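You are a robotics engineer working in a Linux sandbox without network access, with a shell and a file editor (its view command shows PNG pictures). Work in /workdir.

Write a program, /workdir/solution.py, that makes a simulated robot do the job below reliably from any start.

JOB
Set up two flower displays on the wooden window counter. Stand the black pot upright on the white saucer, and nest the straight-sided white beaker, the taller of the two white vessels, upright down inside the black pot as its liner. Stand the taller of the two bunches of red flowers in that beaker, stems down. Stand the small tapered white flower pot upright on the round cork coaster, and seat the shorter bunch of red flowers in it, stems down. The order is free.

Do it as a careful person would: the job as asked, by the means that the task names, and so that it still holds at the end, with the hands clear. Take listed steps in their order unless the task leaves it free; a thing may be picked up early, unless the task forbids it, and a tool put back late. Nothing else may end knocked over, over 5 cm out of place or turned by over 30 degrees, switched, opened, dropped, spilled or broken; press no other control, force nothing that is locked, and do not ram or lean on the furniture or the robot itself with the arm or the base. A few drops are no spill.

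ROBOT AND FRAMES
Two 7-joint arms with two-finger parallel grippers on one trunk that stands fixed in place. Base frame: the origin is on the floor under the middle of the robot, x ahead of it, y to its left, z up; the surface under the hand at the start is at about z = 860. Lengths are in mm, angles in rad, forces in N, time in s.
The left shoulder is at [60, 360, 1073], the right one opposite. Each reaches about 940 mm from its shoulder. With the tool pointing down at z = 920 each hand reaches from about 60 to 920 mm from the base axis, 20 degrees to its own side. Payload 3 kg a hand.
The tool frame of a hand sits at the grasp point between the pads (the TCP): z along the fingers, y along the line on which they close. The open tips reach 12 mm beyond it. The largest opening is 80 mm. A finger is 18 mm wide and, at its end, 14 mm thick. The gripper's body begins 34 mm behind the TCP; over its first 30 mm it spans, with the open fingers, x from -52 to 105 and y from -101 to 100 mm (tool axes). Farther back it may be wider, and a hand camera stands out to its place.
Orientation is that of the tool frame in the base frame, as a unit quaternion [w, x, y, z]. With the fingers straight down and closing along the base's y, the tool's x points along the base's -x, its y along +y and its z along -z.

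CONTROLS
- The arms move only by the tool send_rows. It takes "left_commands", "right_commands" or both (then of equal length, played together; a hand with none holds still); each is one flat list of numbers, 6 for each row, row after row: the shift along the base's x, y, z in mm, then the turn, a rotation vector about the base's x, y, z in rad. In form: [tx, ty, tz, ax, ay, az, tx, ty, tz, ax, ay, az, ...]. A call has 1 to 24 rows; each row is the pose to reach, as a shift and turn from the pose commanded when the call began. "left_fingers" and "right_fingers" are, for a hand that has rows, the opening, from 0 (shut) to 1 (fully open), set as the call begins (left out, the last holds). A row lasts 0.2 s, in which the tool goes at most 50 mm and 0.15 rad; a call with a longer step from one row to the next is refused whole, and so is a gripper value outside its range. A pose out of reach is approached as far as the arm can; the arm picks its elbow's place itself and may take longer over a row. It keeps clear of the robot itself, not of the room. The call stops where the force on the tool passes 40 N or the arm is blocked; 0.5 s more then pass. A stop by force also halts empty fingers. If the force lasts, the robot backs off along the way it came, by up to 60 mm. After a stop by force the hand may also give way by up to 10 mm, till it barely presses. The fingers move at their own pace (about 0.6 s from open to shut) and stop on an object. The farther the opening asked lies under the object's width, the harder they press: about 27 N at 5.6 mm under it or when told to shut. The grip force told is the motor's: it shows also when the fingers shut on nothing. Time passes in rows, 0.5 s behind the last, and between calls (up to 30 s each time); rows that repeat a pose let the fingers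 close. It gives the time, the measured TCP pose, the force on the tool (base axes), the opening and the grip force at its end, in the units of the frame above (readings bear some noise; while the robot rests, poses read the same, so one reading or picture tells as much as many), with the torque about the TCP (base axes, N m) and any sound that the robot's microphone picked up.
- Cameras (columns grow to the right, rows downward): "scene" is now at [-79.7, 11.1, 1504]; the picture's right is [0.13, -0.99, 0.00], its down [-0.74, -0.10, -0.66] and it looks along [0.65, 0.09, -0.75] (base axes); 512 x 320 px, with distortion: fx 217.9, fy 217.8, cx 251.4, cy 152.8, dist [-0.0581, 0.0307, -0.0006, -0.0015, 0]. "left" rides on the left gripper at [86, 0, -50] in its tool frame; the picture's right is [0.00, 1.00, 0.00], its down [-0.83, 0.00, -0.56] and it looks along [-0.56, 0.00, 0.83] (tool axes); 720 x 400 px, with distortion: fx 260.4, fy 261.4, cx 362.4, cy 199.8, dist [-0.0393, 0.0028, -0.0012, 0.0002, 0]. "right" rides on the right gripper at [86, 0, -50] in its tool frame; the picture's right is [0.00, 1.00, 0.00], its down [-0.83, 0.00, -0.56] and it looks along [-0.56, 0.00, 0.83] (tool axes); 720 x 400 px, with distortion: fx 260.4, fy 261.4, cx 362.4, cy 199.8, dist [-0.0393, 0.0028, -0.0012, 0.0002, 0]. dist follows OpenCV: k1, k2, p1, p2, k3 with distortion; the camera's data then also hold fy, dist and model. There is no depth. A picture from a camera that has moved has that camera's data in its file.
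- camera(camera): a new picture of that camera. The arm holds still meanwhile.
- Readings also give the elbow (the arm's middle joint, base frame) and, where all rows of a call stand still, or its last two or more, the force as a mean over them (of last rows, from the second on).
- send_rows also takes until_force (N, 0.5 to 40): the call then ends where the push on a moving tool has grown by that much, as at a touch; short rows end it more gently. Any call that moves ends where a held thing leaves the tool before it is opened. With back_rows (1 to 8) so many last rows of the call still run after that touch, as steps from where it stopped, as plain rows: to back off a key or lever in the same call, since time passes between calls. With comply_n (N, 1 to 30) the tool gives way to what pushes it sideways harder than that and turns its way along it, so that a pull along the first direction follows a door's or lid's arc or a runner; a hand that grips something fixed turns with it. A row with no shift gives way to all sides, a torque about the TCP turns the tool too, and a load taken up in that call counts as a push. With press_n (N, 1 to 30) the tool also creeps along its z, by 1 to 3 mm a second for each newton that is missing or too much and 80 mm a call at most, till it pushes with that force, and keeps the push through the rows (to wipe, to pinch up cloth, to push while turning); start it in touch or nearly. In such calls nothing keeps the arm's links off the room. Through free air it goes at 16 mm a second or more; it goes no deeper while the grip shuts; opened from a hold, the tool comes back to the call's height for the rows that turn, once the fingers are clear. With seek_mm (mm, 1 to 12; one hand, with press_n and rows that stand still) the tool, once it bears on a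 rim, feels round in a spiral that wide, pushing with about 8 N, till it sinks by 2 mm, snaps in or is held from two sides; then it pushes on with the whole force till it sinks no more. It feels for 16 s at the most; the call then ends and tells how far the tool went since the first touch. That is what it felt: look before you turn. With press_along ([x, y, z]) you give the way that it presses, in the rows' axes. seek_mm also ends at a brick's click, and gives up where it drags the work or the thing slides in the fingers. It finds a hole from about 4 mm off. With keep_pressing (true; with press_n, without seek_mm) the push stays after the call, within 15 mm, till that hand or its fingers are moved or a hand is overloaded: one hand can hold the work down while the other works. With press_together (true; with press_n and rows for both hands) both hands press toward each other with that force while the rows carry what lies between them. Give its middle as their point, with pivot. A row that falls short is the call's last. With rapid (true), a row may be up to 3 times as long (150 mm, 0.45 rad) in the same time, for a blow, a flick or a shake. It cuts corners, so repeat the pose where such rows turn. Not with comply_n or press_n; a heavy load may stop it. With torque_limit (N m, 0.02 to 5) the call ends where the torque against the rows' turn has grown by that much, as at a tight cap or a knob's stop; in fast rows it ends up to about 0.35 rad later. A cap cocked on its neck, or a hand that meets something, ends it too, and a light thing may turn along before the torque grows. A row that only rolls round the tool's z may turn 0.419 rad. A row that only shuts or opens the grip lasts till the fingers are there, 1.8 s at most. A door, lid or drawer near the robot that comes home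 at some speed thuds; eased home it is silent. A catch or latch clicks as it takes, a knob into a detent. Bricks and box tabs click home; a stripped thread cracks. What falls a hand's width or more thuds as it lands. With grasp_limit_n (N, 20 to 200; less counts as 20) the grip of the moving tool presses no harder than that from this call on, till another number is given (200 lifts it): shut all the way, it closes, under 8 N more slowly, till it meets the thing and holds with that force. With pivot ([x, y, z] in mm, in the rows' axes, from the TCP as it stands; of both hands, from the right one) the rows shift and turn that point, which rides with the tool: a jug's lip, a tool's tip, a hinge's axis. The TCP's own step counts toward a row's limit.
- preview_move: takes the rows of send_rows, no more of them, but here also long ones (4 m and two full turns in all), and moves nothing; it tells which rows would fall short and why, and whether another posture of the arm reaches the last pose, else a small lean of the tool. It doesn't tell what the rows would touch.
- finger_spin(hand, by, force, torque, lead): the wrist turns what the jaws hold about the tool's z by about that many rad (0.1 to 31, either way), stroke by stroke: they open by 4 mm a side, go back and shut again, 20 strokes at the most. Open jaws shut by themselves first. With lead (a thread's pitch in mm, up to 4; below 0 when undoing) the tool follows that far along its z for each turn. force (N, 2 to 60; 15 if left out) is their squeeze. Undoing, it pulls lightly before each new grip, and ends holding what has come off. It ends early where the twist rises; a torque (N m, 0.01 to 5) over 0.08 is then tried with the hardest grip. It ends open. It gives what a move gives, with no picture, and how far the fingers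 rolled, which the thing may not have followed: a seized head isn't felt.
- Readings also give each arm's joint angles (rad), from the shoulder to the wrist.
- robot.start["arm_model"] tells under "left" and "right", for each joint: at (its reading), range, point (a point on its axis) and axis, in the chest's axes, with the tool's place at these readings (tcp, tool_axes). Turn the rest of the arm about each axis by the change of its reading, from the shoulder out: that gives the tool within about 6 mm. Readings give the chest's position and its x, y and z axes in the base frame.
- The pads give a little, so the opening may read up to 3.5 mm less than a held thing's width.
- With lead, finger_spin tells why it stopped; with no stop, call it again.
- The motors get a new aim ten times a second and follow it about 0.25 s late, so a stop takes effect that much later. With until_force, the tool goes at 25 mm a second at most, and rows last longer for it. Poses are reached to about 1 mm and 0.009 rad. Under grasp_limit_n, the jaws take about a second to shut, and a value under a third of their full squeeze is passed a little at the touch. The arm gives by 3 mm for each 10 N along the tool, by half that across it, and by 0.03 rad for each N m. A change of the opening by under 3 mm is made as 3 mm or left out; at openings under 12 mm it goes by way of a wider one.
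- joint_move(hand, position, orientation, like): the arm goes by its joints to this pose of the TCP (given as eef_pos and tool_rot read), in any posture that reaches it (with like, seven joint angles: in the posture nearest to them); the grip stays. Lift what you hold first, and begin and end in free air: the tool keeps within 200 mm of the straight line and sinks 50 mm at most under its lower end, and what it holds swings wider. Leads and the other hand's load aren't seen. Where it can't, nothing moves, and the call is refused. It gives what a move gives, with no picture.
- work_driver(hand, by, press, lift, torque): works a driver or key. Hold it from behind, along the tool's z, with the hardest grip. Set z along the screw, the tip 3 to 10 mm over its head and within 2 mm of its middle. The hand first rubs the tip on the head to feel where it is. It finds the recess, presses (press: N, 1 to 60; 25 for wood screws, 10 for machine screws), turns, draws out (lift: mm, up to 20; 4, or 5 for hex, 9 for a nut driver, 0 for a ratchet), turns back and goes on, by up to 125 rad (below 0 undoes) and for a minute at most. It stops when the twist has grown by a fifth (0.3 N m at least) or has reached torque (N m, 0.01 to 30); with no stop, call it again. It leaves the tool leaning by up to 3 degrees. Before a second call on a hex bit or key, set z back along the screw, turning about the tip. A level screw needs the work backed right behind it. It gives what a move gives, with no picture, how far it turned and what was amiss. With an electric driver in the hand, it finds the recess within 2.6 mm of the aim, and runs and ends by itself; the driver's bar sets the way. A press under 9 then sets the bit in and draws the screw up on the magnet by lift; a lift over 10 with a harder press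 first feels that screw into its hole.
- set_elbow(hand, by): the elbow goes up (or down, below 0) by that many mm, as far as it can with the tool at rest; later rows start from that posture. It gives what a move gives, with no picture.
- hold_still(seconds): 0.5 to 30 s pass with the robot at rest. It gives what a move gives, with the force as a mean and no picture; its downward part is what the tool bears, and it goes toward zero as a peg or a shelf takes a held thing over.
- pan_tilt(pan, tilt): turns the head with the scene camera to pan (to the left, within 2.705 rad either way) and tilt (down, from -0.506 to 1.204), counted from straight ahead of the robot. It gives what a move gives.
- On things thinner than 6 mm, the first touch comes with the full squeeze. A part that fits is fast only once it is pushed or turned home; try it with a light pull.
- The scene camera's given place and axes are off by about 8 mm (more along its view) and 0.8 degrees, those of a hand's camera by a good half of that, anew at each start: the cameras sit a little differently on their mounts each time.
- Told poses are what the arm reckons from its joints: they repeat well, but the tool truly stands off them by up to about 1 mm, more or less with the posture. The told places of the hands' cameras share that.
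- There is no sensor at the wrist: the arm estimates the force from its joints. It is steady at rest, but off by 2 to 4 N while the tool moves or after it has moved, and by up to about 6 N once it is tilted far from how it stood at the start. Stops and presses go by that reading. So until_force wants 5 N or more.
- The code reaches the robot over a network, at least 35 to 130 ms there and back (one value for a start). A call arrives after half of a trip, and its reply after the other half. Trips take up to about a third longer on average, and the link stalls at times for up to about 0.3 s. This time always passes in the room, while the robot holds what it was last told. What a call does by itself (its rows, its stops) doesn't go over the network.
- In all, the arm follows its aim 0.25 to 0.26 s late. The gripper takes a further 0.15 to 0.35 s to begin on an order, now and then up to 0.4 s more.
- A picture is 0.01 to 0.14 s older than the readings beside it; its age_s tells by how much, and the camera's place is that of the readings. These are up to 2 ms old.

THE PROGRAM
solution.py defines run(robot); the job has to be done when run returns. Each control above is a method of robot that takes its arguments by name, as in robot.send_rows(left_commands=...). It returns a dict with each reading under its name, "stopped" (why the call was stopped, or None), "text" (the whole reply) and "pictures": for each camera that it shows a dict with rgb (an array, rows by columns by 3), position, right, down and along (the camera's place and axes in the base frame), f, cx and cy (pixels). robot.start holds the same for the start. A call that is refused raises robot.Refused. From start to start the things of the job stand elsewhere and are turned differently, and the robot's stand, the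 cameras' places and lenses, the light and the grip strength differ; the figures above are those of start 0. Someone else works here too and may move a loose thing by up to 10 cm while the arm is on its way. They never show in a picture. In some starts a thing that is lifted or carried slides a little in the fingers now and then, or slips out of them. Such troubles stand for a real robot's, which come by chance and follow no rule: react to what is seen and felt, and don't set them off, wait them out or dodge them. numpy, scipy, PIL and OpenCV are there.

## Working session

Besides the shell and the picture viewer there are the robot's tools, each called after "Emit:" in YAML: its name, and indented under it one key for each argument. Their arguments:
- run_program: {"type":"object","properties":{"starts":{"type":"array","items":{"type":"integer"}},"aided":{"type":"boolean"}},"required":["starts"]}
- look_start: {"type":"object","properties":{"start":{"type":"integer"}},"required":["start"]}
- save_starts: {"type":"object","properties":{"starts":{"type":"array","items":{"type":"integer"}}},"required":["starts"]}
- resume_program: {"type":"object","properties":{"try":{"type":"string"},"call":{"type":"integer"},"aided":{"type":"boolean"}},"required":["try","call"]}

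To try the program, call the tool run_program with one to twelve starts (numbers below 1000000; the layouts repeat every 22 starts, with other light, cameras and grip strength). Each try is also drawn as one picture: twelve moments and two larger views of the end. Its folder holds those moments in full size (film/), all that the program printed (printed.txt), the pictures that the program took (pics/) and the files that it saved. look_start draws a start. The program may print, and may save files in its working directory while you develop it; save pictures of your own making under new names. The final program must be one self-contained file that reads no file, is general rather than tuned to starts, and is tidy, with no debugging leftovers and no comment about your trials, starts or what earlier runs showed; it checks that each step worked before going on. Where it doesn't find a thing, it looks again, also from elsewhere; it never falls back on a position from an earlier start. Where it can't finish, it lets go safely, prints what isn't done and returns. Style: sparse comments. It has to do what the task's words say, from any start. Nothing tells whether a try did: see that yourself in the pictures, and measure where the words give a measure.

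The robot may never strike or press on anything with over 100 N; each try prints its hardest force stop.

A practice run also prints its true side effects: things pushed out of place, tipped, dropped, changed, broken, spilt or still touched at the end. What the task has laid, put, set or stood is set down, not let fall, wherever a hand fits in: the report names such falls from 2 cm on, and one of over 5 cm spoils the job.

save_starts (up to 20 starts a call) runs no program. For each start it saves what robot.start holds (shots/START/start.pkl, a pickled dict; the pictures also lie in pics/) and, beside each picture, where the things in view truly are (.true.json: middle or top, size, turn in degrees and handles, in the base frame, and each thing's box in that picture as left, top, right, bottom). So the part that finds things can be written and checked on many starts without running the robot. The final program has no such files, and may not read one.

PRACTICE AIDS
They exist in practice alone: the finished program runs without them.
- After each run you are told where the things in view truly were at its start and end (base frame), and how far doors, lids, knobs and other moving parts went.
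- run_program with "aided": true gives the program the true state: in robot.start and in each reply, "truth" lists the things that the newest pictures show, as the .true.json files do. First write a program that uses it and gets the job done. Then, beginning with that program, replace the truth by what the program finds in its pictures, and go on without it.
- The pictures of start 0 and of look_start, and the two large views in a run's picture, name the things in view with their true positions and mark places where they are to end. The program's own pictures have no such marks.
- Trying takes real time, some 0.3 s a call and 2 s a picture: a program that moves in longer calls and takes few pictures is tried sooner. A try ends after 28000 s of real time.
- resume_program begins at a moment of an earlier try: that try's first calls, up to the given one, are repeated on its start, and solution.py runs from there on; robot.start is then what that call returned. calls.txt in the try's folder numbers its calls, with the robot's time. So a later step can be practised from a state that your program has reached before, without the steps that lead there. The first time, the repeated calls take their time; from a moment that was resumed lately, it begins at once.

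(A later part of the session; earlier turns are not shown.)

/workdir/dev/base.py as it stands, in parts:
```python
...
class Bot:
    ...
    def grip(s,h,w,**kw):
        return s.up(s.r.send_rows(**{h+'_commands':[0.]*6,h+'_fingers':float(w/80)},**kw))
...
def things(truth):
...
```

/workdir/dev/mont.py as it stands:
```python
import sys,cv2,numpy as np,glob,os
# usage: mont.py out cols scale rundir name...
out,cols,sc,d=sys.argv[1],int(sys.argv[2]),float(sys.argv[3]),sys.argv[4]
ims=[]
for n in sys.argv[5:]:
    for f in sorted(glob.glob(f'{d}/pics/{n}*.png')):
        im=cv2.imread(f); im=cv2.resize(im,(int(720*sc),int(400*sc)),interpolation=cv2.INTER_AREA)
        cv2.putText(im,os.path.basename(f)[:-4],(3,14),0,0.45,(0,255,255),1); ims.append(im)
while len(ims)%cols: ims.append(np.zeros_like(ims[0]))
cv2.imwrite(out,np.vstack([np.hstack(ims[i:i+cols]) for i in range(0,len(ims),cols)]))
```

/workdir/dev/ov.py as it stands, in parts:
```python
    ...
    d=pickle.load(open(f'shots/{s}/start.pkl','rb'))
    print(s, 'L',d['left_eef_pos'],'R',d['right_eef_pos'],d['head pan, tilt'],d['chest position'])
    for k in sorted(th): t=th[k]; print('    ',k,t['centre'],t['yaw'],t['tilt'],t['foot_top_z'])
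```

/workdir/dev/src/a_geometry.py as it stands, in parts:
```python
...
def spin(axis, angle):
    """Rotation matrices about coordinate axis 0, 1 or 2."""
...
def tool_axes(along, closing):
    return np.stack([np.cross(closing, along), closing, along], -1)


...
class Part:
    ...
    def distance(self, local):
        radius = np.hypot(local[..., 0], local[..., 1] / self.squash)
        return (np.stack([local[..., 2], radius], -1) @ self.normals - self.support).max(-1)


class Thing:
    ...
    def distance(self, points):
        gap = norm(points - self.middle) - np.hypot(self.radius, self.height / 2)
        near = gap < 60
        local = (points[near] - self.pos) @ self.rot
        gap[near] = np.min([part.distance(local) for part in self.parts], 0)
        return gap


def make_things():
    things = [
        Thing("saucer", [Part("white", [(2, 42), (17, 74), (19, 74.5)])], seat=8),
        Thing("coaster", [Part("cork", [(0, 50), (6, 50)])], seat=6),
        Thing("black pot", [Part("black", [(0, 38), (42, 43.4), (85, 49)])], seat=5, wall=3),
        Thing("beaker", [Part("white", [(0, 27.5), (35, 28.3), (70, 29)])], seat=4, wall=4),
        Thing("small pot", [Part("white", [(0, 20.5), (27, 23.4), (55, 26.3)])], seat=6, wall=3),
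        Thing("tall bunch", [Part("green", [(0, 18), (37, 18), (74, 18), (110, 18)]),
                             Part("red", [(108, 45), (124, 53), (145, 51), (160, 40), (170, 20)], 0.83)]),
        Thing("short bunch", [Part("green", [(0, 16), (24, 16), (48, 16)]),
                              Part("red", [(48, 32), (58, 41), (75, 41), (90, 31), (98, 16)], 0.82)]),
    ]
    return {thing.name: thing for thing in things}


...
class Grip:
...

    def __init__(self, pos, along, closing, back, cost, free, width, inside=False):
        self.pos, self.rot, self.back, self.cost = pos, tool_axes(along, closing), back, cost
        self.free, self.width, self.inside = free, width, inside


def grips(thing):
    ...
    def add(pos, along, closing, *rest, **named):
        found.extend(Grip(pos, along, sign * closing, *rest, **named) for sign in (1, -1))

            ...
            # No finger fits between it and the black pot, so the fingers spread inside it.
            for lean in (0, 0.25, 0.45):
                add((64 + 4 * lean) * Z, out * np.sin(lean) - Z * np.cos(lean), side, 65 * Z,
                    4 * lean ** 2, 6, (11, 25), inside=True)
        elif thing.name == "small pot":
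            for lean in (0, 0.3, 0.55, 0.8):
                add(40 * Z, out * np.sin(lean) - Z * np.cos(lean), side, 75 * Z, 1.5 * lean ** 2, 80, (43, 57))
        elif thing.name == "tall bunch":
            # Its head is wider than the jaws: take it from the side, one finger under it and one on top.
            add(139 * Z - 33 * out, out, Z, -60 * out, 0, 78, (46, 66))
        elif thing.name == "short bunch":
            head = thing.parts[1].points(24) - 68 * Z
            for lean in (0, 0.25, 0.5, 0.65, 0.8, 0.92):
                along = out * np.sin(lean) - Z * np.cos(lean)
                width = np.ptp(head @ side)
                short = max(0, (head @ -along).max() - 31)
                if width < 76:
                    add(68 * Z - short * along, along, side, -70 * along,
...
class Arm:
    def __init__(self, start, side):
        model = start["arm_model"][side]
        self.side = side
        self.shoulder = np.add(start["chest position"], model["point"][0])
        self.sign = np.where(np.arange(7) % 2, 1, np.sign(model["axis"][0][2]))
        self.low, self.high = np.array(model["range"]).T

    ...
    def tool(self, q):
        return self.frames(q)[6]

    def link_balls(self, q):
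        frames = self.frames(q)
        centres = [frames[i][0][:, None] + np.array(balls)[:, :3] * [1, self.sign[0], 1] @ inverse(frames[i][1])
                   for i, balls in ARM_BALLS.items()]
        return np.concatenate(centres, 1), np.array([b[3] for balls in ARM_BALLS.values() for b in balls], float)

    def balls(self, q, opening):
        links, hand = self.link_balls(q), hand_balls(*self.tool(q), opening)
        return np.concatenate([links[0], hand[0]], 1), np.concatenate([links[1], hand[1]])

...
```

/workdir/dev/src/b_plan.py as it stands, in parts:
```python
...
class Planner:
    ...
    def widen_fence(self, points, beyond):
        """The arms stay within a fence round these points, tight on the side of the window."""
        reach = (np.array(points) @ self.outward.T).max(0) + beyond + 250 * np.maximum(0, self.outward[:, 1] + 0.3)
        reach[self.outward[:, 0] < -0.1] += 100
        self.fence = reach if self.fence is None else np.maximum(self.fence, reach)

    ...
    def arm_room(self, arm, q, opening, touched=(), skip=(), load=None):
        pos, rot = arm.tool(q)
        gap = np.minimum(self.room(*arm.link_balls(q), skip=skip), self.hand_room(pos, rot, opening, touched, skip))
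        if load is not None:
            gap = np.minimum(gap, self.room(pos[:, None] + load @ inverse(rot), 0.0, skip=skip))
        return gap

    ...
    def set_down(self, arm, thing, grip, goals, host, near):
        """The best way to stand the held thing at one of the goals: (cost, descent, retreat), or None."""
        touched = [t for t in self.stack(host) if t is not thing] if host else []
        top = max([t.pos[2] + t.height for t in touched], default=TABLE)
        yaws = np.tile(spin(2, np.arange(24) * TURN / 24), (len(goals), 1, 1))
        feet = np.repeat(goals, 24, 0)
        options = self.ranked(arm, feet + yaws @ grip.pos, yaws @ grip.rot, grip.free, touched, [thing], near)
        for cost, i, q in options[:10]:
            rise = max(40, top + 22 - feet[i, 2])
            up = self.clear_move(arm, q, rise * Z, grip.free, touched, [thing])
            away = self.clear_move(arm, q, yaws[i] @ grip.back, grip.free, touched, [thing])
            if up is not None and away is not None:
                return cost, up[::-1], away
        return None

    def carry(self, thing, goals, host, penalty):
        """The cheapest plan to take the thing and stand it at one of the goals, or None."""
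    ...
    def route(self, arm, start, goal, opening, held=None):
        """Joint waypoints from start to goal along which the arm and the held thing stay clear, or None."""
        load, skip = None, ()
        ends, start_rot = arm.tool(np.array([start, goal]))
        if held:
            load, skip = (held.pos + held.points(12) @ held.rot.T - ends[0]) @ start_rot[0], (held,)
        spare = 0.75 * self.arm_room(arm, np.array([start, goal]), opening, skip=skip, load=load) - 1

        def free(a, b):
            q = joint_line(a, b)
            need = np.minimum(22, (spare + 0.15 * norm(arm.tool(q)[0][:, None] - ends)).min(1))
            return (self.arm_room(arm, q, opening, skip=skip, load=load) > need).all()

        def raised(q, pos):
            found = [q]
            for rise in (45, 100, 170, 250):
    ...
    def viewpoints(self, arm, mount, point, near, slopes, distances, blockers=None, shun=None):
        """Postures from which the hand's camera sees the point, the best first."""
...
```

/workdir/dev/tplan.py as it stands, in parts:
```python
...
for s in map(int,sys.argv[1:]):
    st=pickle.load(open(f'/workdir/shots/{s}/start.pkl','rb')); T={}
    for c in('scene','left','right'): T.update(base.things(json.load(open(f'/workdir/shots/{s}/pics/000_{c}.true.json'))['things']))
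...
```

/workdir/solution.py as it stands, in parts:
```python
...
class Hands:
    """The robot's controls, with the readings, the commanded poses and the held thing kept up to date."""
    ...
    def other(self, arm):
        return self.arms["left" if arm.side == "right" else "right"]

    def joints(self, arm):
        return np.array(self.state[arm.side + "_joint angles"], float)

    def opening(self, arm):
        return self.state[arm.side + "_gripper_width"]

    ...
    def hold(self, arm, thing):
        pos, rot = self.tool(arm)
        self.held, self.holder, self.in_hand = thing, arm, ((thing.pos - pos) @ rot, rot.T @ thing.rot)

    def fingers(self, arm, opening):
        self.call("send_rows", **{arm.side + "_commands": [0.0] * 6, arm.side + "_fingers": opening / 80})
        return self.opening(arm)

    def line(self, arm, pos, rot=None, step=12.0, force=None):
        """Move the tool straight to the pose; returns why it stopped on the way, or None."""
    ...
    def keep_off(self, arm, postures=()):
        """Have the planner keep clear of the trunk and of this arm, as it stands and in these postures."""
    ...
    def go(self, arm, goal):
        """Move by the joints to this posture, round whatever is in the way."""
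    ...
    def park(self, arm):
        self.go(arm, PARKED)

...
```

```bash
cd /workdir; cat runs/008_start0/printed.txt | cut -c1-220; ls runs/008_start0 runs/008_start0/pics; cat runs/008_start0/calls.txt | cut -c1-150 | tail -40
```

```text
small pot right cost 0.5 lean 0
    pre t 8.2 w 80.0 F [-1.3, 0.8, 1.2] true [565.0, -200.0, 888.0] -159.0 tilt 0 err [0. 0. 0.]
      dq [ 0.02  0.   -0.02 -0.    0.01  0.   -0.  ]
    at t 12.6 w 80.0 F [-1.0, -1.1, 1.8] true [565.0, -200.0, 888.0] -159.0 tilt 0 err [0. 0. 0.]
      dq [ 0.01  0.   -0.01 -0.    0.01  0.   -0.01]
    shut t 14.3 w 49.1 F [-1.3, -1.5, 0.7] true [565.0, -200.0, 888.0] -159.0 tilt 0 err [0. 0. 0.]
    up t 15.9 w 49.1 F [-1.8, -0.9, -0.8] true [565.0, -201.0, 938.0] -159.0 tilt 0 err [-0. -1. -0.]
    hover t 17.6 w 49.1 F [-2.0, -0.3, -0.5] true [391.0, -186.0, 933.0] -150.0 tilt 0 err [-0.  0. -0.]
    low t 19.9 w 49.1 F [0.0, -1.4, -1.3] true [391.0, -186.0, 908.0] -150.0 tilt 0 err [ 0. -0. -0.]
      STOP send_rows stopped in row 10 (right hand): the force on the tool changed by as much as was asked; the commanded pose now lies on the row's line, as far along as the tool got
    down t 22.6 w 49.1 F [-1.3, -1.7, 1.1] true [391.0, -186.0, 894.0] -150.0 tilt 0 err [-0. -0. -0.]
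      above goal [0.25 0.52 0.  ] dq [-0.01  0.    0.01 -0.    0.01  0.   -0.01]
    open t 23.9 w 80.0 F [-1.4, -1.5, 0.7] true [391.0, -186.0, 894.0] -150.0 tilt 0 err [-0. -0. -0.]
    away t 25.8 w 80.0 F [-1.1, -0.2, -0.2] true [391.0, -186.0, 894.0] -150.0 tilt 0 err [-0. -0. -0.]
black pot left cost 0.3 lean 8
    pre t 34.1 w 28.5 F [-0.2, -1.4, 2.9] true [352.0, 159.0, 903.0] 95.0 tilt 0 err [0. 0. 0.]
      dq [ 0.01  0.   -0.01 -0.   -0.01  0.    0.01]
    at t 38.1 w 28.5 F [-0.1, 1.1, 2.9] true [352.0, 159.0, 903.0] 95.0 tilt 0 err [0. 0. 0.]
      dq [ 0.01  0.   -0.01  0.   -0.   -0.    0.01]
    shut t 39.3 w 2.7 F [-0.2, 1.3, 2.8] true [351.0, 155.0, 903.0] 101.0 tilt 0 err [-1. -4.  0.]
    up t 41.0 w 2.7 F [-0.5, -0.4, -2.0] true [351.0, 156.0, 953.0] 101.0 tilt 0 err [-0. -4.  0.]
    hover t 43.1 w 2.7 F [-0.1, -0.1, 0.7] true [593.0, 104.0, 950.0] 141.0 tilt 0 err [ 3. -3. -0.]
    low t 45.5 w 2.7 F [0.2, 0.7, 3.5] true [591.0, 107.0, 925.0] 141.0 tilt 0 err [ 2. -4. -1.]
    down t 48.0 w 2.7 F [0.0, 1.1, 6.6] true [591.0, 107.0, 909.0] 141.0 tilt 0 err [ 2. -4. -0.]
      above goal [ 0.66  0.11 -2.05] dq [-0.04 -0.01  0.03  0.01 -0.02 -0.01  0.  ]
    open t 49.8 w 27.7 F [0.7, 0.6, 4.0] true [591.0, 107.0, 909.0] 141.0 tilt 0 err [ 2. -4. -0.]
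    away t 51.6 w 27.7 F [-0.8, 2.5, 1.3] true [591.0, 107.0, 909.0] 141.0 tilt 0 err [ 2. -4. -0.]
beaker left cost 0.1 lean 0
    pre t 55.7 w 5.5 F [-0.4, 0.3, 3.1] true [486.0, 244.0, 895.0] 43.0 tilt 0 err [0. 0. 0.]
      dq [ 0.04 -0.   -0.04  0.   -0.01 -0.    0.01]
    at t 59.6 w 5.5 F [-0.6, 1.3, 3.3] true [486.0, 244.0, 895.0] 43.0 tilt 0 err [0. 0. 0.]
      dq [ 0.04  0.   -0.04 -0.   -0.01  0.    0.  ]
    shut t 65.2 w 20.3 F [-0.8, 2.2, 4.8] true [487.0, 245.0, 895.0] 44.0 tilt 0 err [1. 1. 0.]
    up t 66.8 w 20.7 F [-0.3, -0.5, 0.0] true [486.0, 245.0, 944.0] 44.0 tilt 0 err [0. 1. 0.]
    hover t 70.6 w 20.7 F [-1.0, 1.3, 1.5] true [592.0, 108.0, 1008.0] 31.0 tilt 0 err [1. 1. 0.]
    low t 75.5 w 20.7 F [-0.2, 0.1, 2.5] true [591.0, 106.0, 920.0] 31.0 tilt 0 err [ 1.  1. -1.]
      STOP send_rows stopped in row 10 (left hand): the force on the tool changed by as much as was asked; the commanded pose now lies on the row's line, as far along as the tool got
    down t 78.4 w 20.7 F [1.2, 0.3, 3.4] true [591.0, 106.0, 906.0] 31.0 tilt 0 err [ 1.  1. -0.]
      above goal [ 0.04 -0.28 -0.24] dq [-0.   -0.    0.   -0.   -0.01  0.    0.  ]
    open t 79.9 w 5.9 F [1.2, 0.2, 2.6] true [591.0, 107.0, 906.0] 31.0 tilt 0 err [ 1.  2. -0.]
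    away t 81.7 w 5.9 F [-0.3, -0.2, -0.2] true [591.0, 107.0, 906.0] 31.0 tilt 0 err [ 1.  2. -0.]
tall bunch left cost 0.7 lean 90
    pre t 89.1 w 77.6 F [2.6, 0.7, 2.9] true [771.0, -39.0, 945.0] -83.0 tilt 0 err [0. 0. 0.]
      dq [ 0.02 -0.   -0.04 -0.    0.03 -0.02 -0.  ]
    at t 92.9 w 77.6 F [-0.1, -0.3, 3.8] true [771.0, -39.0, 945.0] -83.0 tilt 0 err [0. 0. 0.]
      dq [ 0.03 -0.   -0.05 -0.01  0.04 -0.02  0.  ]
    shut t 94.5 w 0.0 F [0.0, -0.2, 4.0] true [782.0, -11.0, 899.0] -71.0 tilt 76 err [ 11.  28. -46.]
    up t 96.1 w 0.0 F [0.5, -1.8, 2.2] true [781.0, -9.0, 899.0] -72.0 tilt 76 err [ 10.  30. -96.]
    hover t 99.9 w 0.0 F [1.4, 0.9, 3.0] true [781.0, -9.0, 899.0] -72.0 tilt 76 err [ 189. -116. -159.]
    low t 107.9 w 0.0 F [3.5, -0.6, 0.8] true [781.0, -9.0, 899.0] -72.0 tilt 76 err [ 380. -232. -235.]
    down t 110.5 w 0.0 F [3.2, -1.0, 3.3] true [781.0, -9.0, 899.0] -72.0 tilt 76 err [ 380. -232. -217.]
      above goal [-0.29  0.08 -3.7 ] dq [-0.03 -0.87  0.09  0.93  0.24  0.    0.13]
    open t 112.0 w 78.0 F [2.8, -1.0, 3.4] true [781.0, -9.0, 899.0] -72.0 tilt 76 err [ 380. -232. -217.]
    away t 113.5 w 78.0 F [2.1, 0.4, 2.8] true [781.0, -9.0, 899.0] -72.0 tilt 76 err [ 380. -232. -217.]
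short bunch left cost 0.3 lean 0
    pre t 117.7 w 78.0 F [-2.1, 0.1, 1.9] true [781.0, 252.0, 910.0] 145.0 tilt 0 err [0. 0. 0.]
      dq [-0.01  0.01  0.01 -0.01 -0.01  0.01  0.  ]
    at t 121.9 w 78.0 F [1.1, 0.1, 3.4] true [781.0, 252.0, 910.0] 145.0 tilt 0 err [0. 0. 0.]
      dq [-0.01  0.    0.01 -0.01 -0.01  0.01  0.  ]
    shut t 123.6 w 65.9 F [1.5, 0.2, 3.8] true [781.0, 253.0, 910.0] 146.0 tilt 0 err [0. 1. 0.]
    up t 125.2 w 65.9 F [-1.3, 0.4, 1.0] true [781.0, 253.0, 959.0] 146.0 tilt 0 err [ 0.  1. -0.]
    hover t 132.3 w 65.9 F [0.4, 0.6, 1.4] true [391.0, -186.0, 992.0] 91.0 tilt 0 err [ 0. -0. -0.]
    low t 135.9 w 65.9 F [0.0, 1.6, 2.8] true [392.0, -185.0, 935.0] 91.0 tilt 0 err [ 1.  1. -1.]
      STOP send_rows stopped in row 10 (left hand): the force on the tool changed by as much as was asked; the commanded pose now lies on the row's line, as far along as the tool got
    down t 138.8 w 65.9 F [0.7, 0.6, 4.8] true [392.0, -185.0, 920.0] 91.0 tilt 0 err [ 1.  1. -1.]
      above goal [ 0.17 -0.1  -1.02] dq [-0.02  0.    0.02 -0.   -0.01  0.    0.01]
    open t 140.1 w 80.0 F [0.7, 0.8, 3.8] true [392.0, -185.0, 920.0] 91.0 tilt 0 err [ 1.  1. -1.]
    away t 141.8 w 80.0 F [-1.8, -0.7, 0.7] true [392.0, -185.0, 920.0] 91.0 tilt 0 err [ 1.  1. -1.]
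runs/008_start0:
calls.txt
film
film.png
pics
printed.txt
solution.py

runs/008_start0/pics:
000_left.json
000_left.png
000_right.json
000_right.png
000_scene.json
000_scene.png
012_right.json
012_right.png
018_right.json
018_right.png
032_left.json
032_left.png
038_left.json
038_left.png
051_left.json
051_left.png
060_left.json
060_left.png
075_left.json
075_left.png
084_left.json
084_left.png
096_left.json
096_left.png
105_left.json
105_left.png
51 83.3 s send_rows
52 84.5 s joint_move
53 86.0 s joint_move
54 87.6 s joint_move
55 89.1 s joint_move
56 89.9 s send_rows
57 92.9 s send_rows
58 94.5 s send_rows
59 96.1 s send_rows
60 96.2 s camera
61 97.6 s joint_move
62 98.9 s joint_move
63 99.9 s joint_move
64 104.3 s send_rows
65 107.9 s send_rows
66 110.5 s send_rows
67 110.5 s camera
68 112.0 s send_rows
69 113.5 s send_rows
70 114.4 s send_rows
71 116.0 s joint_move
72 117.7 s joint_move
73 118.5 s send_rows
74 121.9 s send_rows
75 123.6 s send_rows
76 125.2 s send_rows
77 125.2 s camera
78 126.9 s joint_move
79 128.8 s joint_move
80 130.6 s joint_move
81 132.3 s joint_move
82 133.1 s send_rows
83 135.9 s send_rows
84 138.8 s send_rows
85 138.9 s camera
86 140.1 s send_rows
87 141.8 s send_rows
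88 143.4 s joint_move
89 145.1 s joint_move
90 146.1 s joint_move
```

View /workdir/start0/pics/000_scene.png

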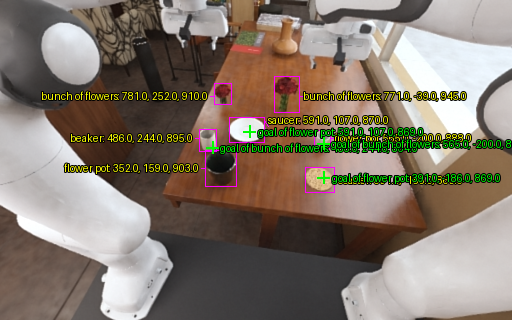

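View /workdir/runs/008_start0/film.png

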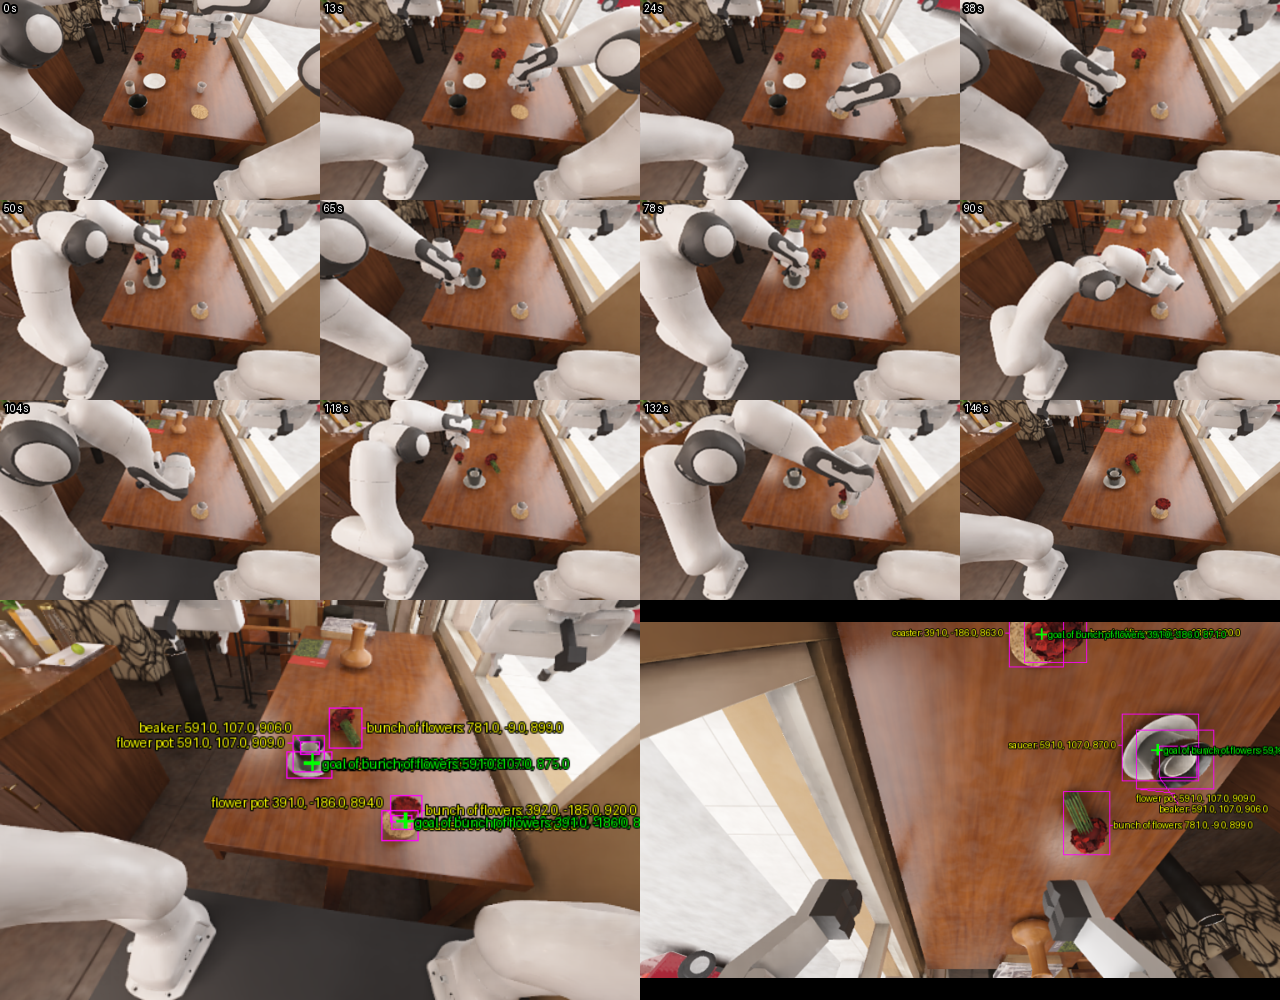

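```bash
cd /workdir; python - <<'E'
import re
s=open('dev/src/a_geometry.py').read()
s=s.replace('''seat=8),''','''seat=6),''').replace('''(55, 26.3)])], seat=6, wall=3)''','''(55, 26.3)])], seat=5, wall=3)''')
s=s.replace('''back, cost, free, width, inside=False):
        self.pos, self.rot, self.back, self.cost = pos, tool_axes(along, closing), back, cost
        self.free, self.width, self.inside = free, width, inside''','''back, cost, free, width, inside=False, short=0.0):
        self.pos, self.rot, self.back, self.cost = pos, tool_axes(along, closing), back, cost
        self.free, self.width, self.inside, self.short = free, width, inside, short''')
s=s.replace('''            # Its head is wider than the jaws: take it from the side, one finger under it and one on top.
            add(139 * Z - 33 * out, out, Z, -60 * out, 0, 78, (46, 66))''','''            # Its head is wider than the jaws: take the stems, with the hand just under the head.
            add(82 * Z - 3 * out, out * np.cos(0.12) - Z * np.sin(0.12), side, -60 * out, 0.5 * out[0] ** 2, 78, (26, 42),
                short=12)''')
open('dev/src/a_geometry.py','w').write(s)
s=open('dev/src/b_plan.py').read()
s=s.replace('''feet = np.repeat(goals, 24, 0)''','''feet = np.repeat(goals, 24, 0) + (grip.short * Z if host else 0)''')
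open('dev/src/b_plan.py','w').write(s)
E
cat > dev/phys2.py <<'E'

import sys; sys.path.insert(0,'/workdir/dev')
import base
NM={'pot':'black pot','small':'small pot','tall':'tall bunch','short':'short bunch'}
def run(robot):
    import pickle
    np.set_printoptions(precision=2,suppress=True,linewidth=170)
    st=pickle.load(open('/workdir/shots/0/start.pkl','rb'))
    arms={h:Arm(st,h) for h in('left','right')}; th=make_things(); P=Planner(arms,th); H=Hands(robot,arms,P)
    oc=H.call; TR={}
    def call(c,**a):
        r=oc(c,**a)
        if r.get('stopped'): print('      STOP',c,r['stopped'])
        for n,t in base.things(r.get('truth') or []).items(): TR[NM.get(n,n)]=t
        return r
    H.call=call
    for c in('scene','left','right'): call('camera',camera=c)
    def sync():
        for n,t in TR.items():
            o=th[n]
            if o is not H.held: o.pos=np.array(t['centre'],float)-o.height/2*Z; o.rot=spin(2,np.radians(t['yaw']))
    def say(tag,a,n):
        t=TR[n]; print('   ',tag,'t',H.state['clock'],'w',H.opening(a),'F',H.state[a.side+'_wrist_force'],'true',t['centre'],t['yaw'],'tilt',t['tilt'],'err',(t['centre']-th[n].middle).round(0))
    sync(); P.widen_fence([t.pos for t in th.values() if t.pos is not None]+[a.shoulder for a in arms.values()],160)
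    print({n:t.pos for n,t in th.items()})
    n,h='tall bunch','beaker'
    o,host=th[n],th[h]; P.keep_off=None
    p=P.carry(o,(host.pos+host.seat*Z)[None],host,lambda *a:0)
    a,g=p.arm,p.grip; print(n,a.side,'cost %.1f lean %.0f'%(p.cost,np.degrees(np.arccos(-g.rot[2,2]))),g.rot[:,2],p.approach[-1],p.descent[-1])
    b=H.other(a)
    H.park(b); H.fingers(a,g.free); H.go(a,p.approach[0]); say('pre',a,n); sync()
    H.keep_off(a,p.approach)
    mount=(np.array([86,0,-50.]),np.array([[0,1,0],[-.83,0,-.56],[-.56,0,.83]]).T)
    qs=P.viewpoints(b,mount,o.pos+90*Z,H.joints(b),[0.15,0.3,0.5],[200,260,330],blockers=H.balls(a))
    H.go(b,qs[0]); call('camera',camera=b.side)
    pos,rot=o.pos+o.rot@g.pos,o.rot@g.rot
    H.line(a,pos+o.rot@g.back,rot); call('camera',camera=a.side); H.line(a,pos,force=12); say('at',a,n); call('camera',camera=a.side);call('camera',camera=b.side)
    H.fingers(a,0); say('shut',a,n); H.hold(a,o)
    H.line(a,pos+50*Z); say('up',a,n); call('camera',camera=a.side);call('camera',camera=b.side)
    H.park(b)
    H.go(a,p.descent[0]); say('hover',a,n); sync()
    H.keep_off(a,p.descent)
    qs=P.viewpoints(b,mount,host.pos+90*Z,H.joints(b),[0.25,0.4,0.6],[200,260,330],blockers=H.balls(a))
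    H.go(b,qs[0]); call('camera',camera=b.side); call('camera',camera=a.side)
    t=TR[n]; err=np.array(t['centre'])-o.middle
    tp=H.aim[a][0]; goal=tp+(host.pos+host.seat*Z-o.pos-err)
    H.line(a,np.r_[goal[:2],tp[2]]); H.line(a,goal+20*Z,force=10); say('low',a,n)
    H.line(a,goal-4*Z,step=2,force=6); say('down',a,n); print('      above goal',H.tool(a)[0]-goal,'dq',H.joints(a)-p.descent[-1]); call('camera',camera=b.side)
    H.line(a,H.aim[a][0]+2*Z)
    H.held=None; H.fingers(a,g.free); say('open',a,n); call('camera',camera=b.side)
    pos,rot=H.aim[a]; H.line(a,pos+rot@g.rot.T@g.back,step=4); say('away',a,n); call('camera',camera=b.side)
    print(TR)
E
cat dev/src/{a_geometry,b_plan,d_motion}.py dev/phys2.py > solution.py
```

```text
(no output)
```

Emit:
resume_program:
  try: "008_start0"
  call: 50
  aided: true

```text
start 0: the program crashed; ended at 82 s after 3 calls; force stops 0; side effects: none; picture: runs/009_start0/film.png
truly, at the start (base frame, mm): flower pot middle [352.0, 159.0, 903.0], turned 95.0 degrees; saucer middle [591.0, 107.0, 870.0], turned 174.0 degrees; beaker middle [486.0, 244.0, 895.0], turned 43.0 degrees; bunch of flowers middle [771.0, -39.0, 945.0], turned -83.0 degrees; shelf cup top [486.0, 244.0, 864.0], turned 43.0 degrees; flower pot middle [565.0, -200.0, 888.0], turned -159.0 degrees; coaster middle [391.0, -186.0, 863.0], turned 170.0 degrees; bunch of flowers middle [781.0, 252.0, 910.0], turned 145.0 degrees; flowers red pot top [565.0, -200.0, 865.0], turned -159.0 degrees
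truly, at the end (base frame, mm): flower pot middle [591.0, 107.0, 909.0], turned 141.0 degrees; saucer middle [591.0, 107.0, 870.0], turned 174.0 degrees; beaker middle [591.0, 107.0, 906.0], turned 31.0 degrees; flowers yellow pot top [591.0, 107.0, 871.0], turned 141.0 degrees; bunch of flowers middle [771.0, -39.0, 945.0], turned -83.0 degrees; shelf cup top [591.0, 107.0, 875.0], turned 31.0 degrees; flower pot middle [391.0, -186.0, 894.0], turned -150.0 degrees; coaster middle [391.0, -186.0, 863.0], turned 170.0 degrees; bunch of flowers middle [781.0, 252.0, 910.0], turned 145.0 degrees; flowers red pot top [391.0, -186.0, 871.0], turned -150.0 degrees
{'saucer': array([591. , 107. , 860.5]), 'coaster': array([ 391., -186.,  860.]), 'black pot': array([591. , 107. , 866.5]), 'beaker': array([591., 107., 871.]), 'small pot': array([ 391. , -186. ,  866.5]), 'tall bunch': array([771., -39., 860.]), 'short bunch': array([781., 252., 861.])}
tall bunch left cost 1.5 lean 83 [-0.5   0.86 -0.12] [ 0.94  1.1  -0.35  1.09 -1.29  1.21 -1.02] [ 0.81  0.87 -0.07  1.33 -0.93  2.06 -0.75]
Traceback (most recent call last):
  File "solution.py", line 606, in run
    H.park(b); H.fingers(a,g.free); H.go(a,p.approach[0]); say('pre',a,n); sync()
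    ~~~~~~^^^
  File "solution.py", line 575, in park
    self.go(arm, PARKED)
    ~~~~~~~^^^^^^^^^^^^^
  File "solution.py", line 563, in go
    raise Failed(f"no free way for the {arm.side} arm")
<run_path>.Failed: no free way for the right arm
```

```bash
cd /workdir; python - <<'E'
s=open('dev/src/b_plan.py').read()
s=s.replace('''        spare = 0.75 * self.arm_room(arm, np.array([start, goal]), opening, skip=skip, load=load) - 1
''','''        spare = self.arm_room(arm, np.array([start, goal]), opening, skip=skip, load=load)
        spare -= 0.25 * np.abs(spare) + 1
''')
open('dev/src/b_plan.py','w').write(s)
import pickle
exec(open('dev/src/a_geometry.py').read())
st=pickle.load(open('/workdir/shots/0/start.pkl','rb'))
a=Arm(st,'right'); print(a.tool(np.array([0.1, -0.45, 0.0, 2.0, 0.0, 1.55, 0.1])))
for s in range(22):
    st=pickle.load(open(f'/workdir/shots/{s}/start.pkl','rb')); print(s,st['left_eef_pos'],st['right_eef_pos'],st['chest position'],st['head pan, tilt'])
E
cat dev/src/{a_geometry,b_plan,d_motion}.py dev/phys2.py > solution.py
```

```text
(array([[ 473.69413933, -318.61220112, 1280.73143752]]), array([[[-9.99143770e-01, -8.59095582e-05,  4.13729323e-02],
        [ 8.59095582e-05,  9.99991380e-01,  4.15113960e-03],
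        [-4.13729323e-02,  4.15113960e-03, -9.99135150e-01]]]))
0 [630.6, 277.5, 1199.8] [599.1, -150.9, 1179.0] [0.2, -0.1, 1073.0] [0.131, 0.85]
1 [558.1, 13.7, 1261.1] [503.9, -361.0, 1169.6] [-0.1, -0.3, 1073.0] [0.024, 0.737]
2 [483.8, 33.7, 1172.2] [411.2, -432.6, 1160.8] [0.2, -0.1, 1073.0] [-0.182, 0.637]
3 [557.4, 68.2, 1244.1] [441.7, -272.2, 1164.9] [-0.2, -0.0, 1073.1] [-0.031, 0.813]
4 [569.7, 137.6, 1161.3] [505.8, -318.2, 1205.3] [-0.0, -0.2, 1073.1] [0.038, 0.819]
5 [628.9, 288.6, 1242.9] [626.4, -252.1, 1263.4] [-0.0, -0.1, 1072.9] [-0.166, 0.888]
6 [512.9, 101.3, 1159.8] [487.8, -294.7, 1210.1] [-0.2, 0.1, 1073.0] [-0.215, 0.836]
7 [549.1, 253.1, 1219.8] [587.1, -181.6, 1243.7] [0.0, -0.0, 1073.2] [0.187, 0.848]
8 [449.9, 336.8, 1239.6] [469.9, -118.3, 1252.7] [0.1, -0.0, 1073.1] [0.34, 0.866]
9 [567.6, 142.7, 1265.3] [536.3, -286.2, 1245.8] [0.1, 0.1, 1073.0] [-0.033, 0.759]
10 [469.0, 259.6, 1164.9] [513.2, -214.9, 1196.4] [0.0, 0.1, 1073.1] [-0.106, 0.742]
11 [490.5, 209.7, 1220.8] [530.8, -268.4, 1201.4] [0.1, 0.0, 1073.0] [-0.279, 0.754]
12 [657.2, 143.7, 1174.9] [500.8, -294.4, 1214.1] [0.0, -0.1, 1073.0] [-0.168, 0.588]
13 [583.4, 168.0, 1253.1] [411.6, -351.9, 1243.0] [-0.1, -0.0, 1073.0] [-0.438, 0.846]
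14 [573.8, 225.6, 1248.5] [577.4, -183.8, 1181.2] [0.1, 0.1, 1073.0] [-0.129, 0.724]
15 [548.3, 289.8, 1241.1] [629.7, -254.5, 1251.9] [0.1, 0.1, 1073.2] [0.297, 0.949]
16 [627.7, 149.3, 1191.5] [519.7, -367.9, 1172.7] [0.1, -0.1, 1073.1] [-0.061, 0.796]
17 [617.1, 187.8, 1212.5] [590.2, -260.6, 1200.9] [-0.3, -0.0, 1073.1] [-0.384, 0.682]
18 [629.1, 187.4, 1243.1] [583.2, -287.3, 1215.6] [0.1, -0.0, 1072.9] [0.037, 0.607]
19 [485.2, -3.8, 1172.1] [383.9, -445.9, 1170.4] [-0.1, -0.0, 1073.0] [-0.368, 0.723]
20 [572.5, 47.0, 1190.8] [424.4, -406.2, 1201.0] [-0.3, 0.0, 1073.1] [-0.171, 0.616]
21 [482.4, 185.6, 1209.0] [475.5, -269.1, 1189.2] [-0.0, 0.0, 1073.0] [-0.04, 0.693]
```

Emit:
resume_program:
  try: "008_start0"
  call: 50
  aided: true

```text
start 0: the program crashed; ended at 111 s after 26 calls; force stops 0; side effects: flowers red is still touched; picture: runs/010_start0/film.png
truly, at the start (base frame, mm): flower pot middle [352.0, 159.0, 903.0], turned 95.0 degrees; saucer middle [591.0, 107.0, 870.0], turned 174.0 degrees; beaker middle [486.0, 244.0, 895.0], turned 43.0 degrees; bunch of flowers middle [771.0, -39.0, 945.0], turned -83.0 degrees; shelf cup top [486.0, 244.0, 864.0], turned 43.0 degrees; flower pot middle [565.0, -200.0, 888.0], turned -159.0 degrees; coaster middle [391.0, -186.0, 863.0], turned 170.0 degrees; bunch of flowers middle [781.0, 252.0, 910.0], turned 145.0 degrees; flowers red pot top [565.0, -200.0, 865.0], turned -159.0 degrees
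truly, at the end (base frame, mm): flower pot middle [591.0, 107.0, 909.0], turned 141.0 degrees; saucer middle [591.0, 107.0, 870.0], turned 174.0 degrees; beaker middle [591.0, 107.0, 906.0], turned 31.0 degrees; bunch of flowers middle [591.0, 107.0, 1058.0], turned -30.0 degrees; flower pot middle [391.0, -186.0, 894.0], turned -150.0 degrees; coaster middle [391.0, -186.0, 863.0], turned 170.0 degrees; bunch of flowers middle [781.0, 252.0, 910.0], turned 145.0 degrees; flowers red pot top [391.0, -186.0, 871.0], turned -150.0 degrees
{'saucer': array([591. , 107. , 860.5]), 'coaster': array([ 391., -186.,  860.]), 'black pot': array([591. , 107. , 866.5]), 'beaker': array([591., 107., 871.]), 'small pot': array([ 391. , -186. ,  866.5]), 'tall bunch': array([771., -39., 860.]), 'short bunch': array([781., 252., 861.])}
tall bunch left cost 1.5 lean 83 [-0.5   0.86 -0.12] [ 0.94  1.1  -0.35  1.09 -1.29  1.21 -1.02] [ 0.81  0.87 -0.07  1.33 -0.93  2.06 -0.75]
    pre t 89.9 w 77.6 F [0.6, 1.4, 2.2] true [771.0, -39.0, 945.0] -83.0 tilt 0 err [0. 0. 0.]
    at t 96.8 w 77.6 F [0.2, -2.6, 3.0] true [771.0, -39.0, 945.0] -83.0 tilt 0 err [0. 0. 0.]
    shut t 98.5 w 35.5 F [0.4, -2.6, 3.2] true [771.0, -39.0, 945.0] -83.0 tilt 0 err [0. 0. 0.]
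      STOP send_rows stopped in row 1 (left hand): the arm was blocked (forearm on something outside); the commanded pose is now the measured one
    up t 100.8 w 35.5 F [0.2, -2.0, 1.8] true [772.0, -40.0, 950.0] -83.0 tilt 0 err [-0. -1.  0.]
    hover t 110.6 w 35.5 F [4.0, 0.4, 2.8] true [591.0, 107.0, 1058.0] -30.0 tilt 0 err [ 0. -0. -0.]
Traceback (most recent call last):
  File "solution.py", line 620, in run
    H.go(b,qs[0]); call('camera',camera=b.side); call('camera',camera=a.side)
    ~~~~^^^^^^^^^
  File "solution.py", line 564, in go
    raise Failed(f"no free way for the {arm.side} arm")
<run_path>.Failed: no free way for the right arm
```

```bash
cd /workdir; ls runs/010_start0/pics | grep png; python dev/mont.py dev/m.png 2 1 runs/010_start0 05 06 07; tail -30 runs/010_start0/calls.txt
```

```text
065_scene.png
066_left.png
067_right.png
077_right.png
079_left.png
081_left.png
082_right.png
086_left.png
087_right.png
47 78.4 s send_rows
48 78.5 s camera
49 79.9 s send_rows
50 81.7 s send_rows
51 81.8 s camera
52 81.8 s camera
53 81.9 s camera
54 83.8 s send_rows
55 85.0 s joint_move
56 87.2 s joint_move
57 88.6 s joint_move
58 89.9 s joint_move
59 91.4 s joint_move
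60 92.8 s joint_move
61 92.9 s camera
62 93.7 s send_rows
63 93.8 s camera
64 96.8 s send_rows
65 96.8 s camera
66 96.9 s camera
67 98.5 s send_rows
68 100.8 s send_rows
69 100.9 s camera
70 101.0 s camera
71 102.4 s joint_move
72 104.6 s joint_move
73 105.7 s joint_move
74 107.2 s joint_move
75 108.8 s joint_move
76 110.6 s joint_move
```

View /workdir/runs/010_start0/film.png

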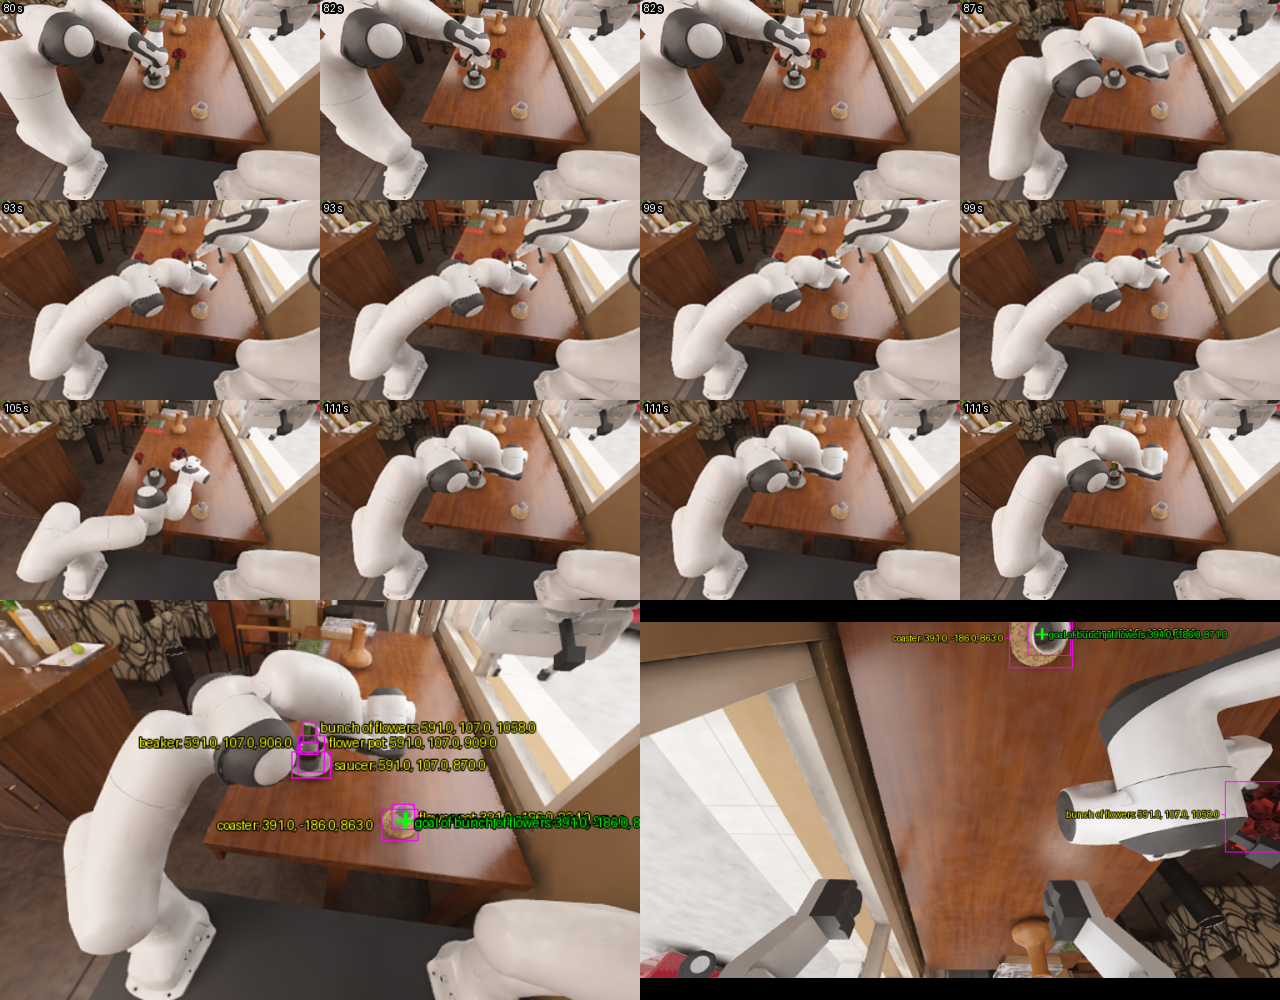

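```bash
cd /workdir; python dev/mont.py dev/m.png 2 1 runs/010_start0 077 079 081 082 086 087; python - <<'E'
import pickle
exec(open('dev/src/a_geometry.py').read())
np.set_printoptions(precision=0,suppress=True)
st=pickle.load(open('/workdir/shots/0/start.pkl','rb'))
a=Arm(st,'left'); q=np.array([ 0.94,1.1,-0.35,1.09,-1.29,1.21,-1.02])
c,r=a.link_balls(q)
th=make_things(); o=th['black pot']; o.pos=np.array([591,107,866.])
for x,y,d in zip(c[0],r,o.distance(c[0])): print(x,y,round(d-y))
E
```

```text
[ 60. 360. 923.] 85.0 438
[  60.  360. 1073.] 105.0 441
[ 121.  276. 1126.] 70.0 410
[ 168.  212. 1166.] 65.0 376
[ 216.  158. 1181.] 65.0 337
[ 240.   90. 1134.] 62.0 291
[ 300.  151. 1161.] 62.0 261
[ 324.   65. 1155.] 65.0 236
[ 369.   21. 1152.] 62.0 213
[ 419.  -11. 1114.] 60.0 168
[ 440.  -20. 1047.] 55.0 121
[476. -39. 980.] 50.0 84
[532. -75. 945.] 58.0 72
[ 561. -103. 1008.] 56.0 113
[ 582. -134.  985.] 50.0 138
[ 569. -191.  967.] 50.0 189
[ 602. -166.  962.] 50.0 163
[ 634. -142.  957.] 48.0 144
```

View /workdir/dev/m.png

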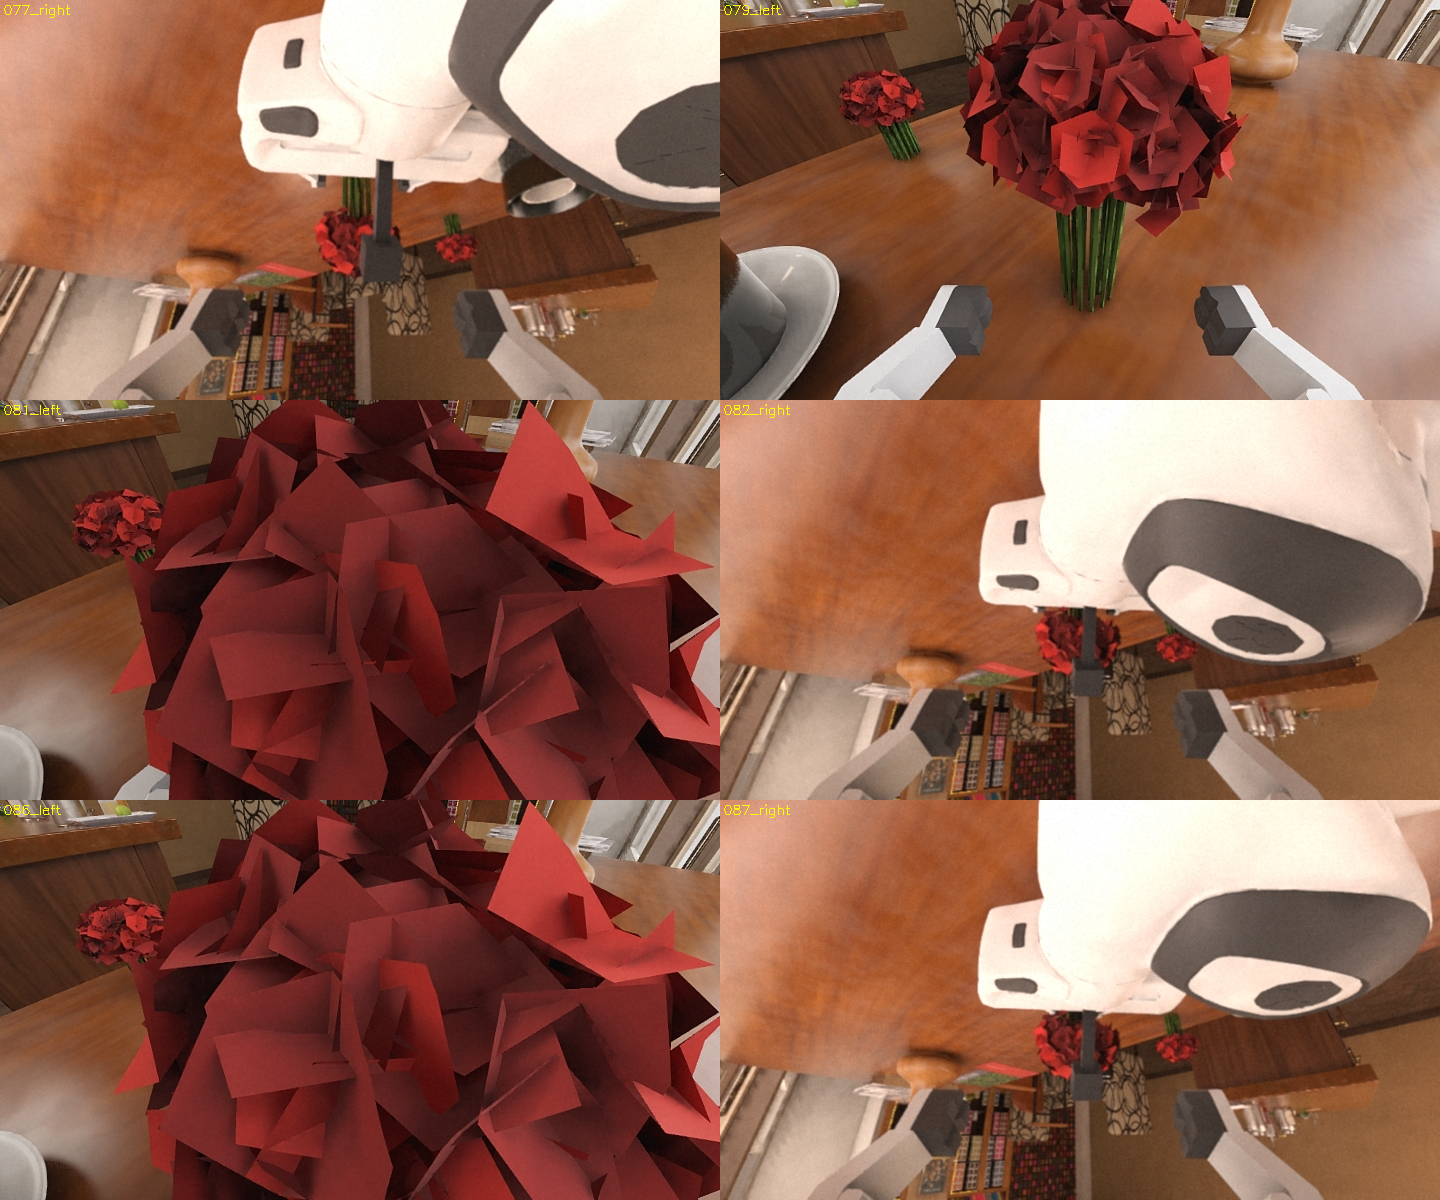

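```bash
cd /workdir; cat > dev/phys3.py <<'E'

import sys; sys.path.insert(0,'/workdir/dev')
def run(robot):
    import pickle
    np.set_printoptions(precision=2,suppress=True,linewidth=170)
    st=pickle.load(open('/workdir/shots/0/start.pkl','rb'))
    arms={h:Arm(st,h) for h in('left','right')}; th=make_things(); P=Planner(arms,th); H=Hands(robot,arms,P)
    a=arms['left']; print(a.low,a.high)
    def show(t):
        q=H.joints(a); c,r=a.link_balls(q); print(t,H.state['clock'],q,'elbow',H.state['left_elbow'],'low',(c[0,2:,2]-r[2:]).min().round(0),H.state.get('stopped'))
    show('start')
    pos,rot=H.aim[a]
    for i in range(4):
        H.line(a,pos+15*(i+1)*rot[:,2]*[1,1,0],force=12); show('in')
    H.fingers(a,0); show('shut')
    pos,rot=H.aim[a]
    for i in range(8):
        H.line(a,pos+11*(i+1)*Z); show('up')
    for i in range(3):
        H.line(a,H.aim[a][0]); show('still')
E
cat dev/src/{a_geometry,b_plan,d_motion}.py dev/phys3.py > solution.py
```

```text
(no output)
```

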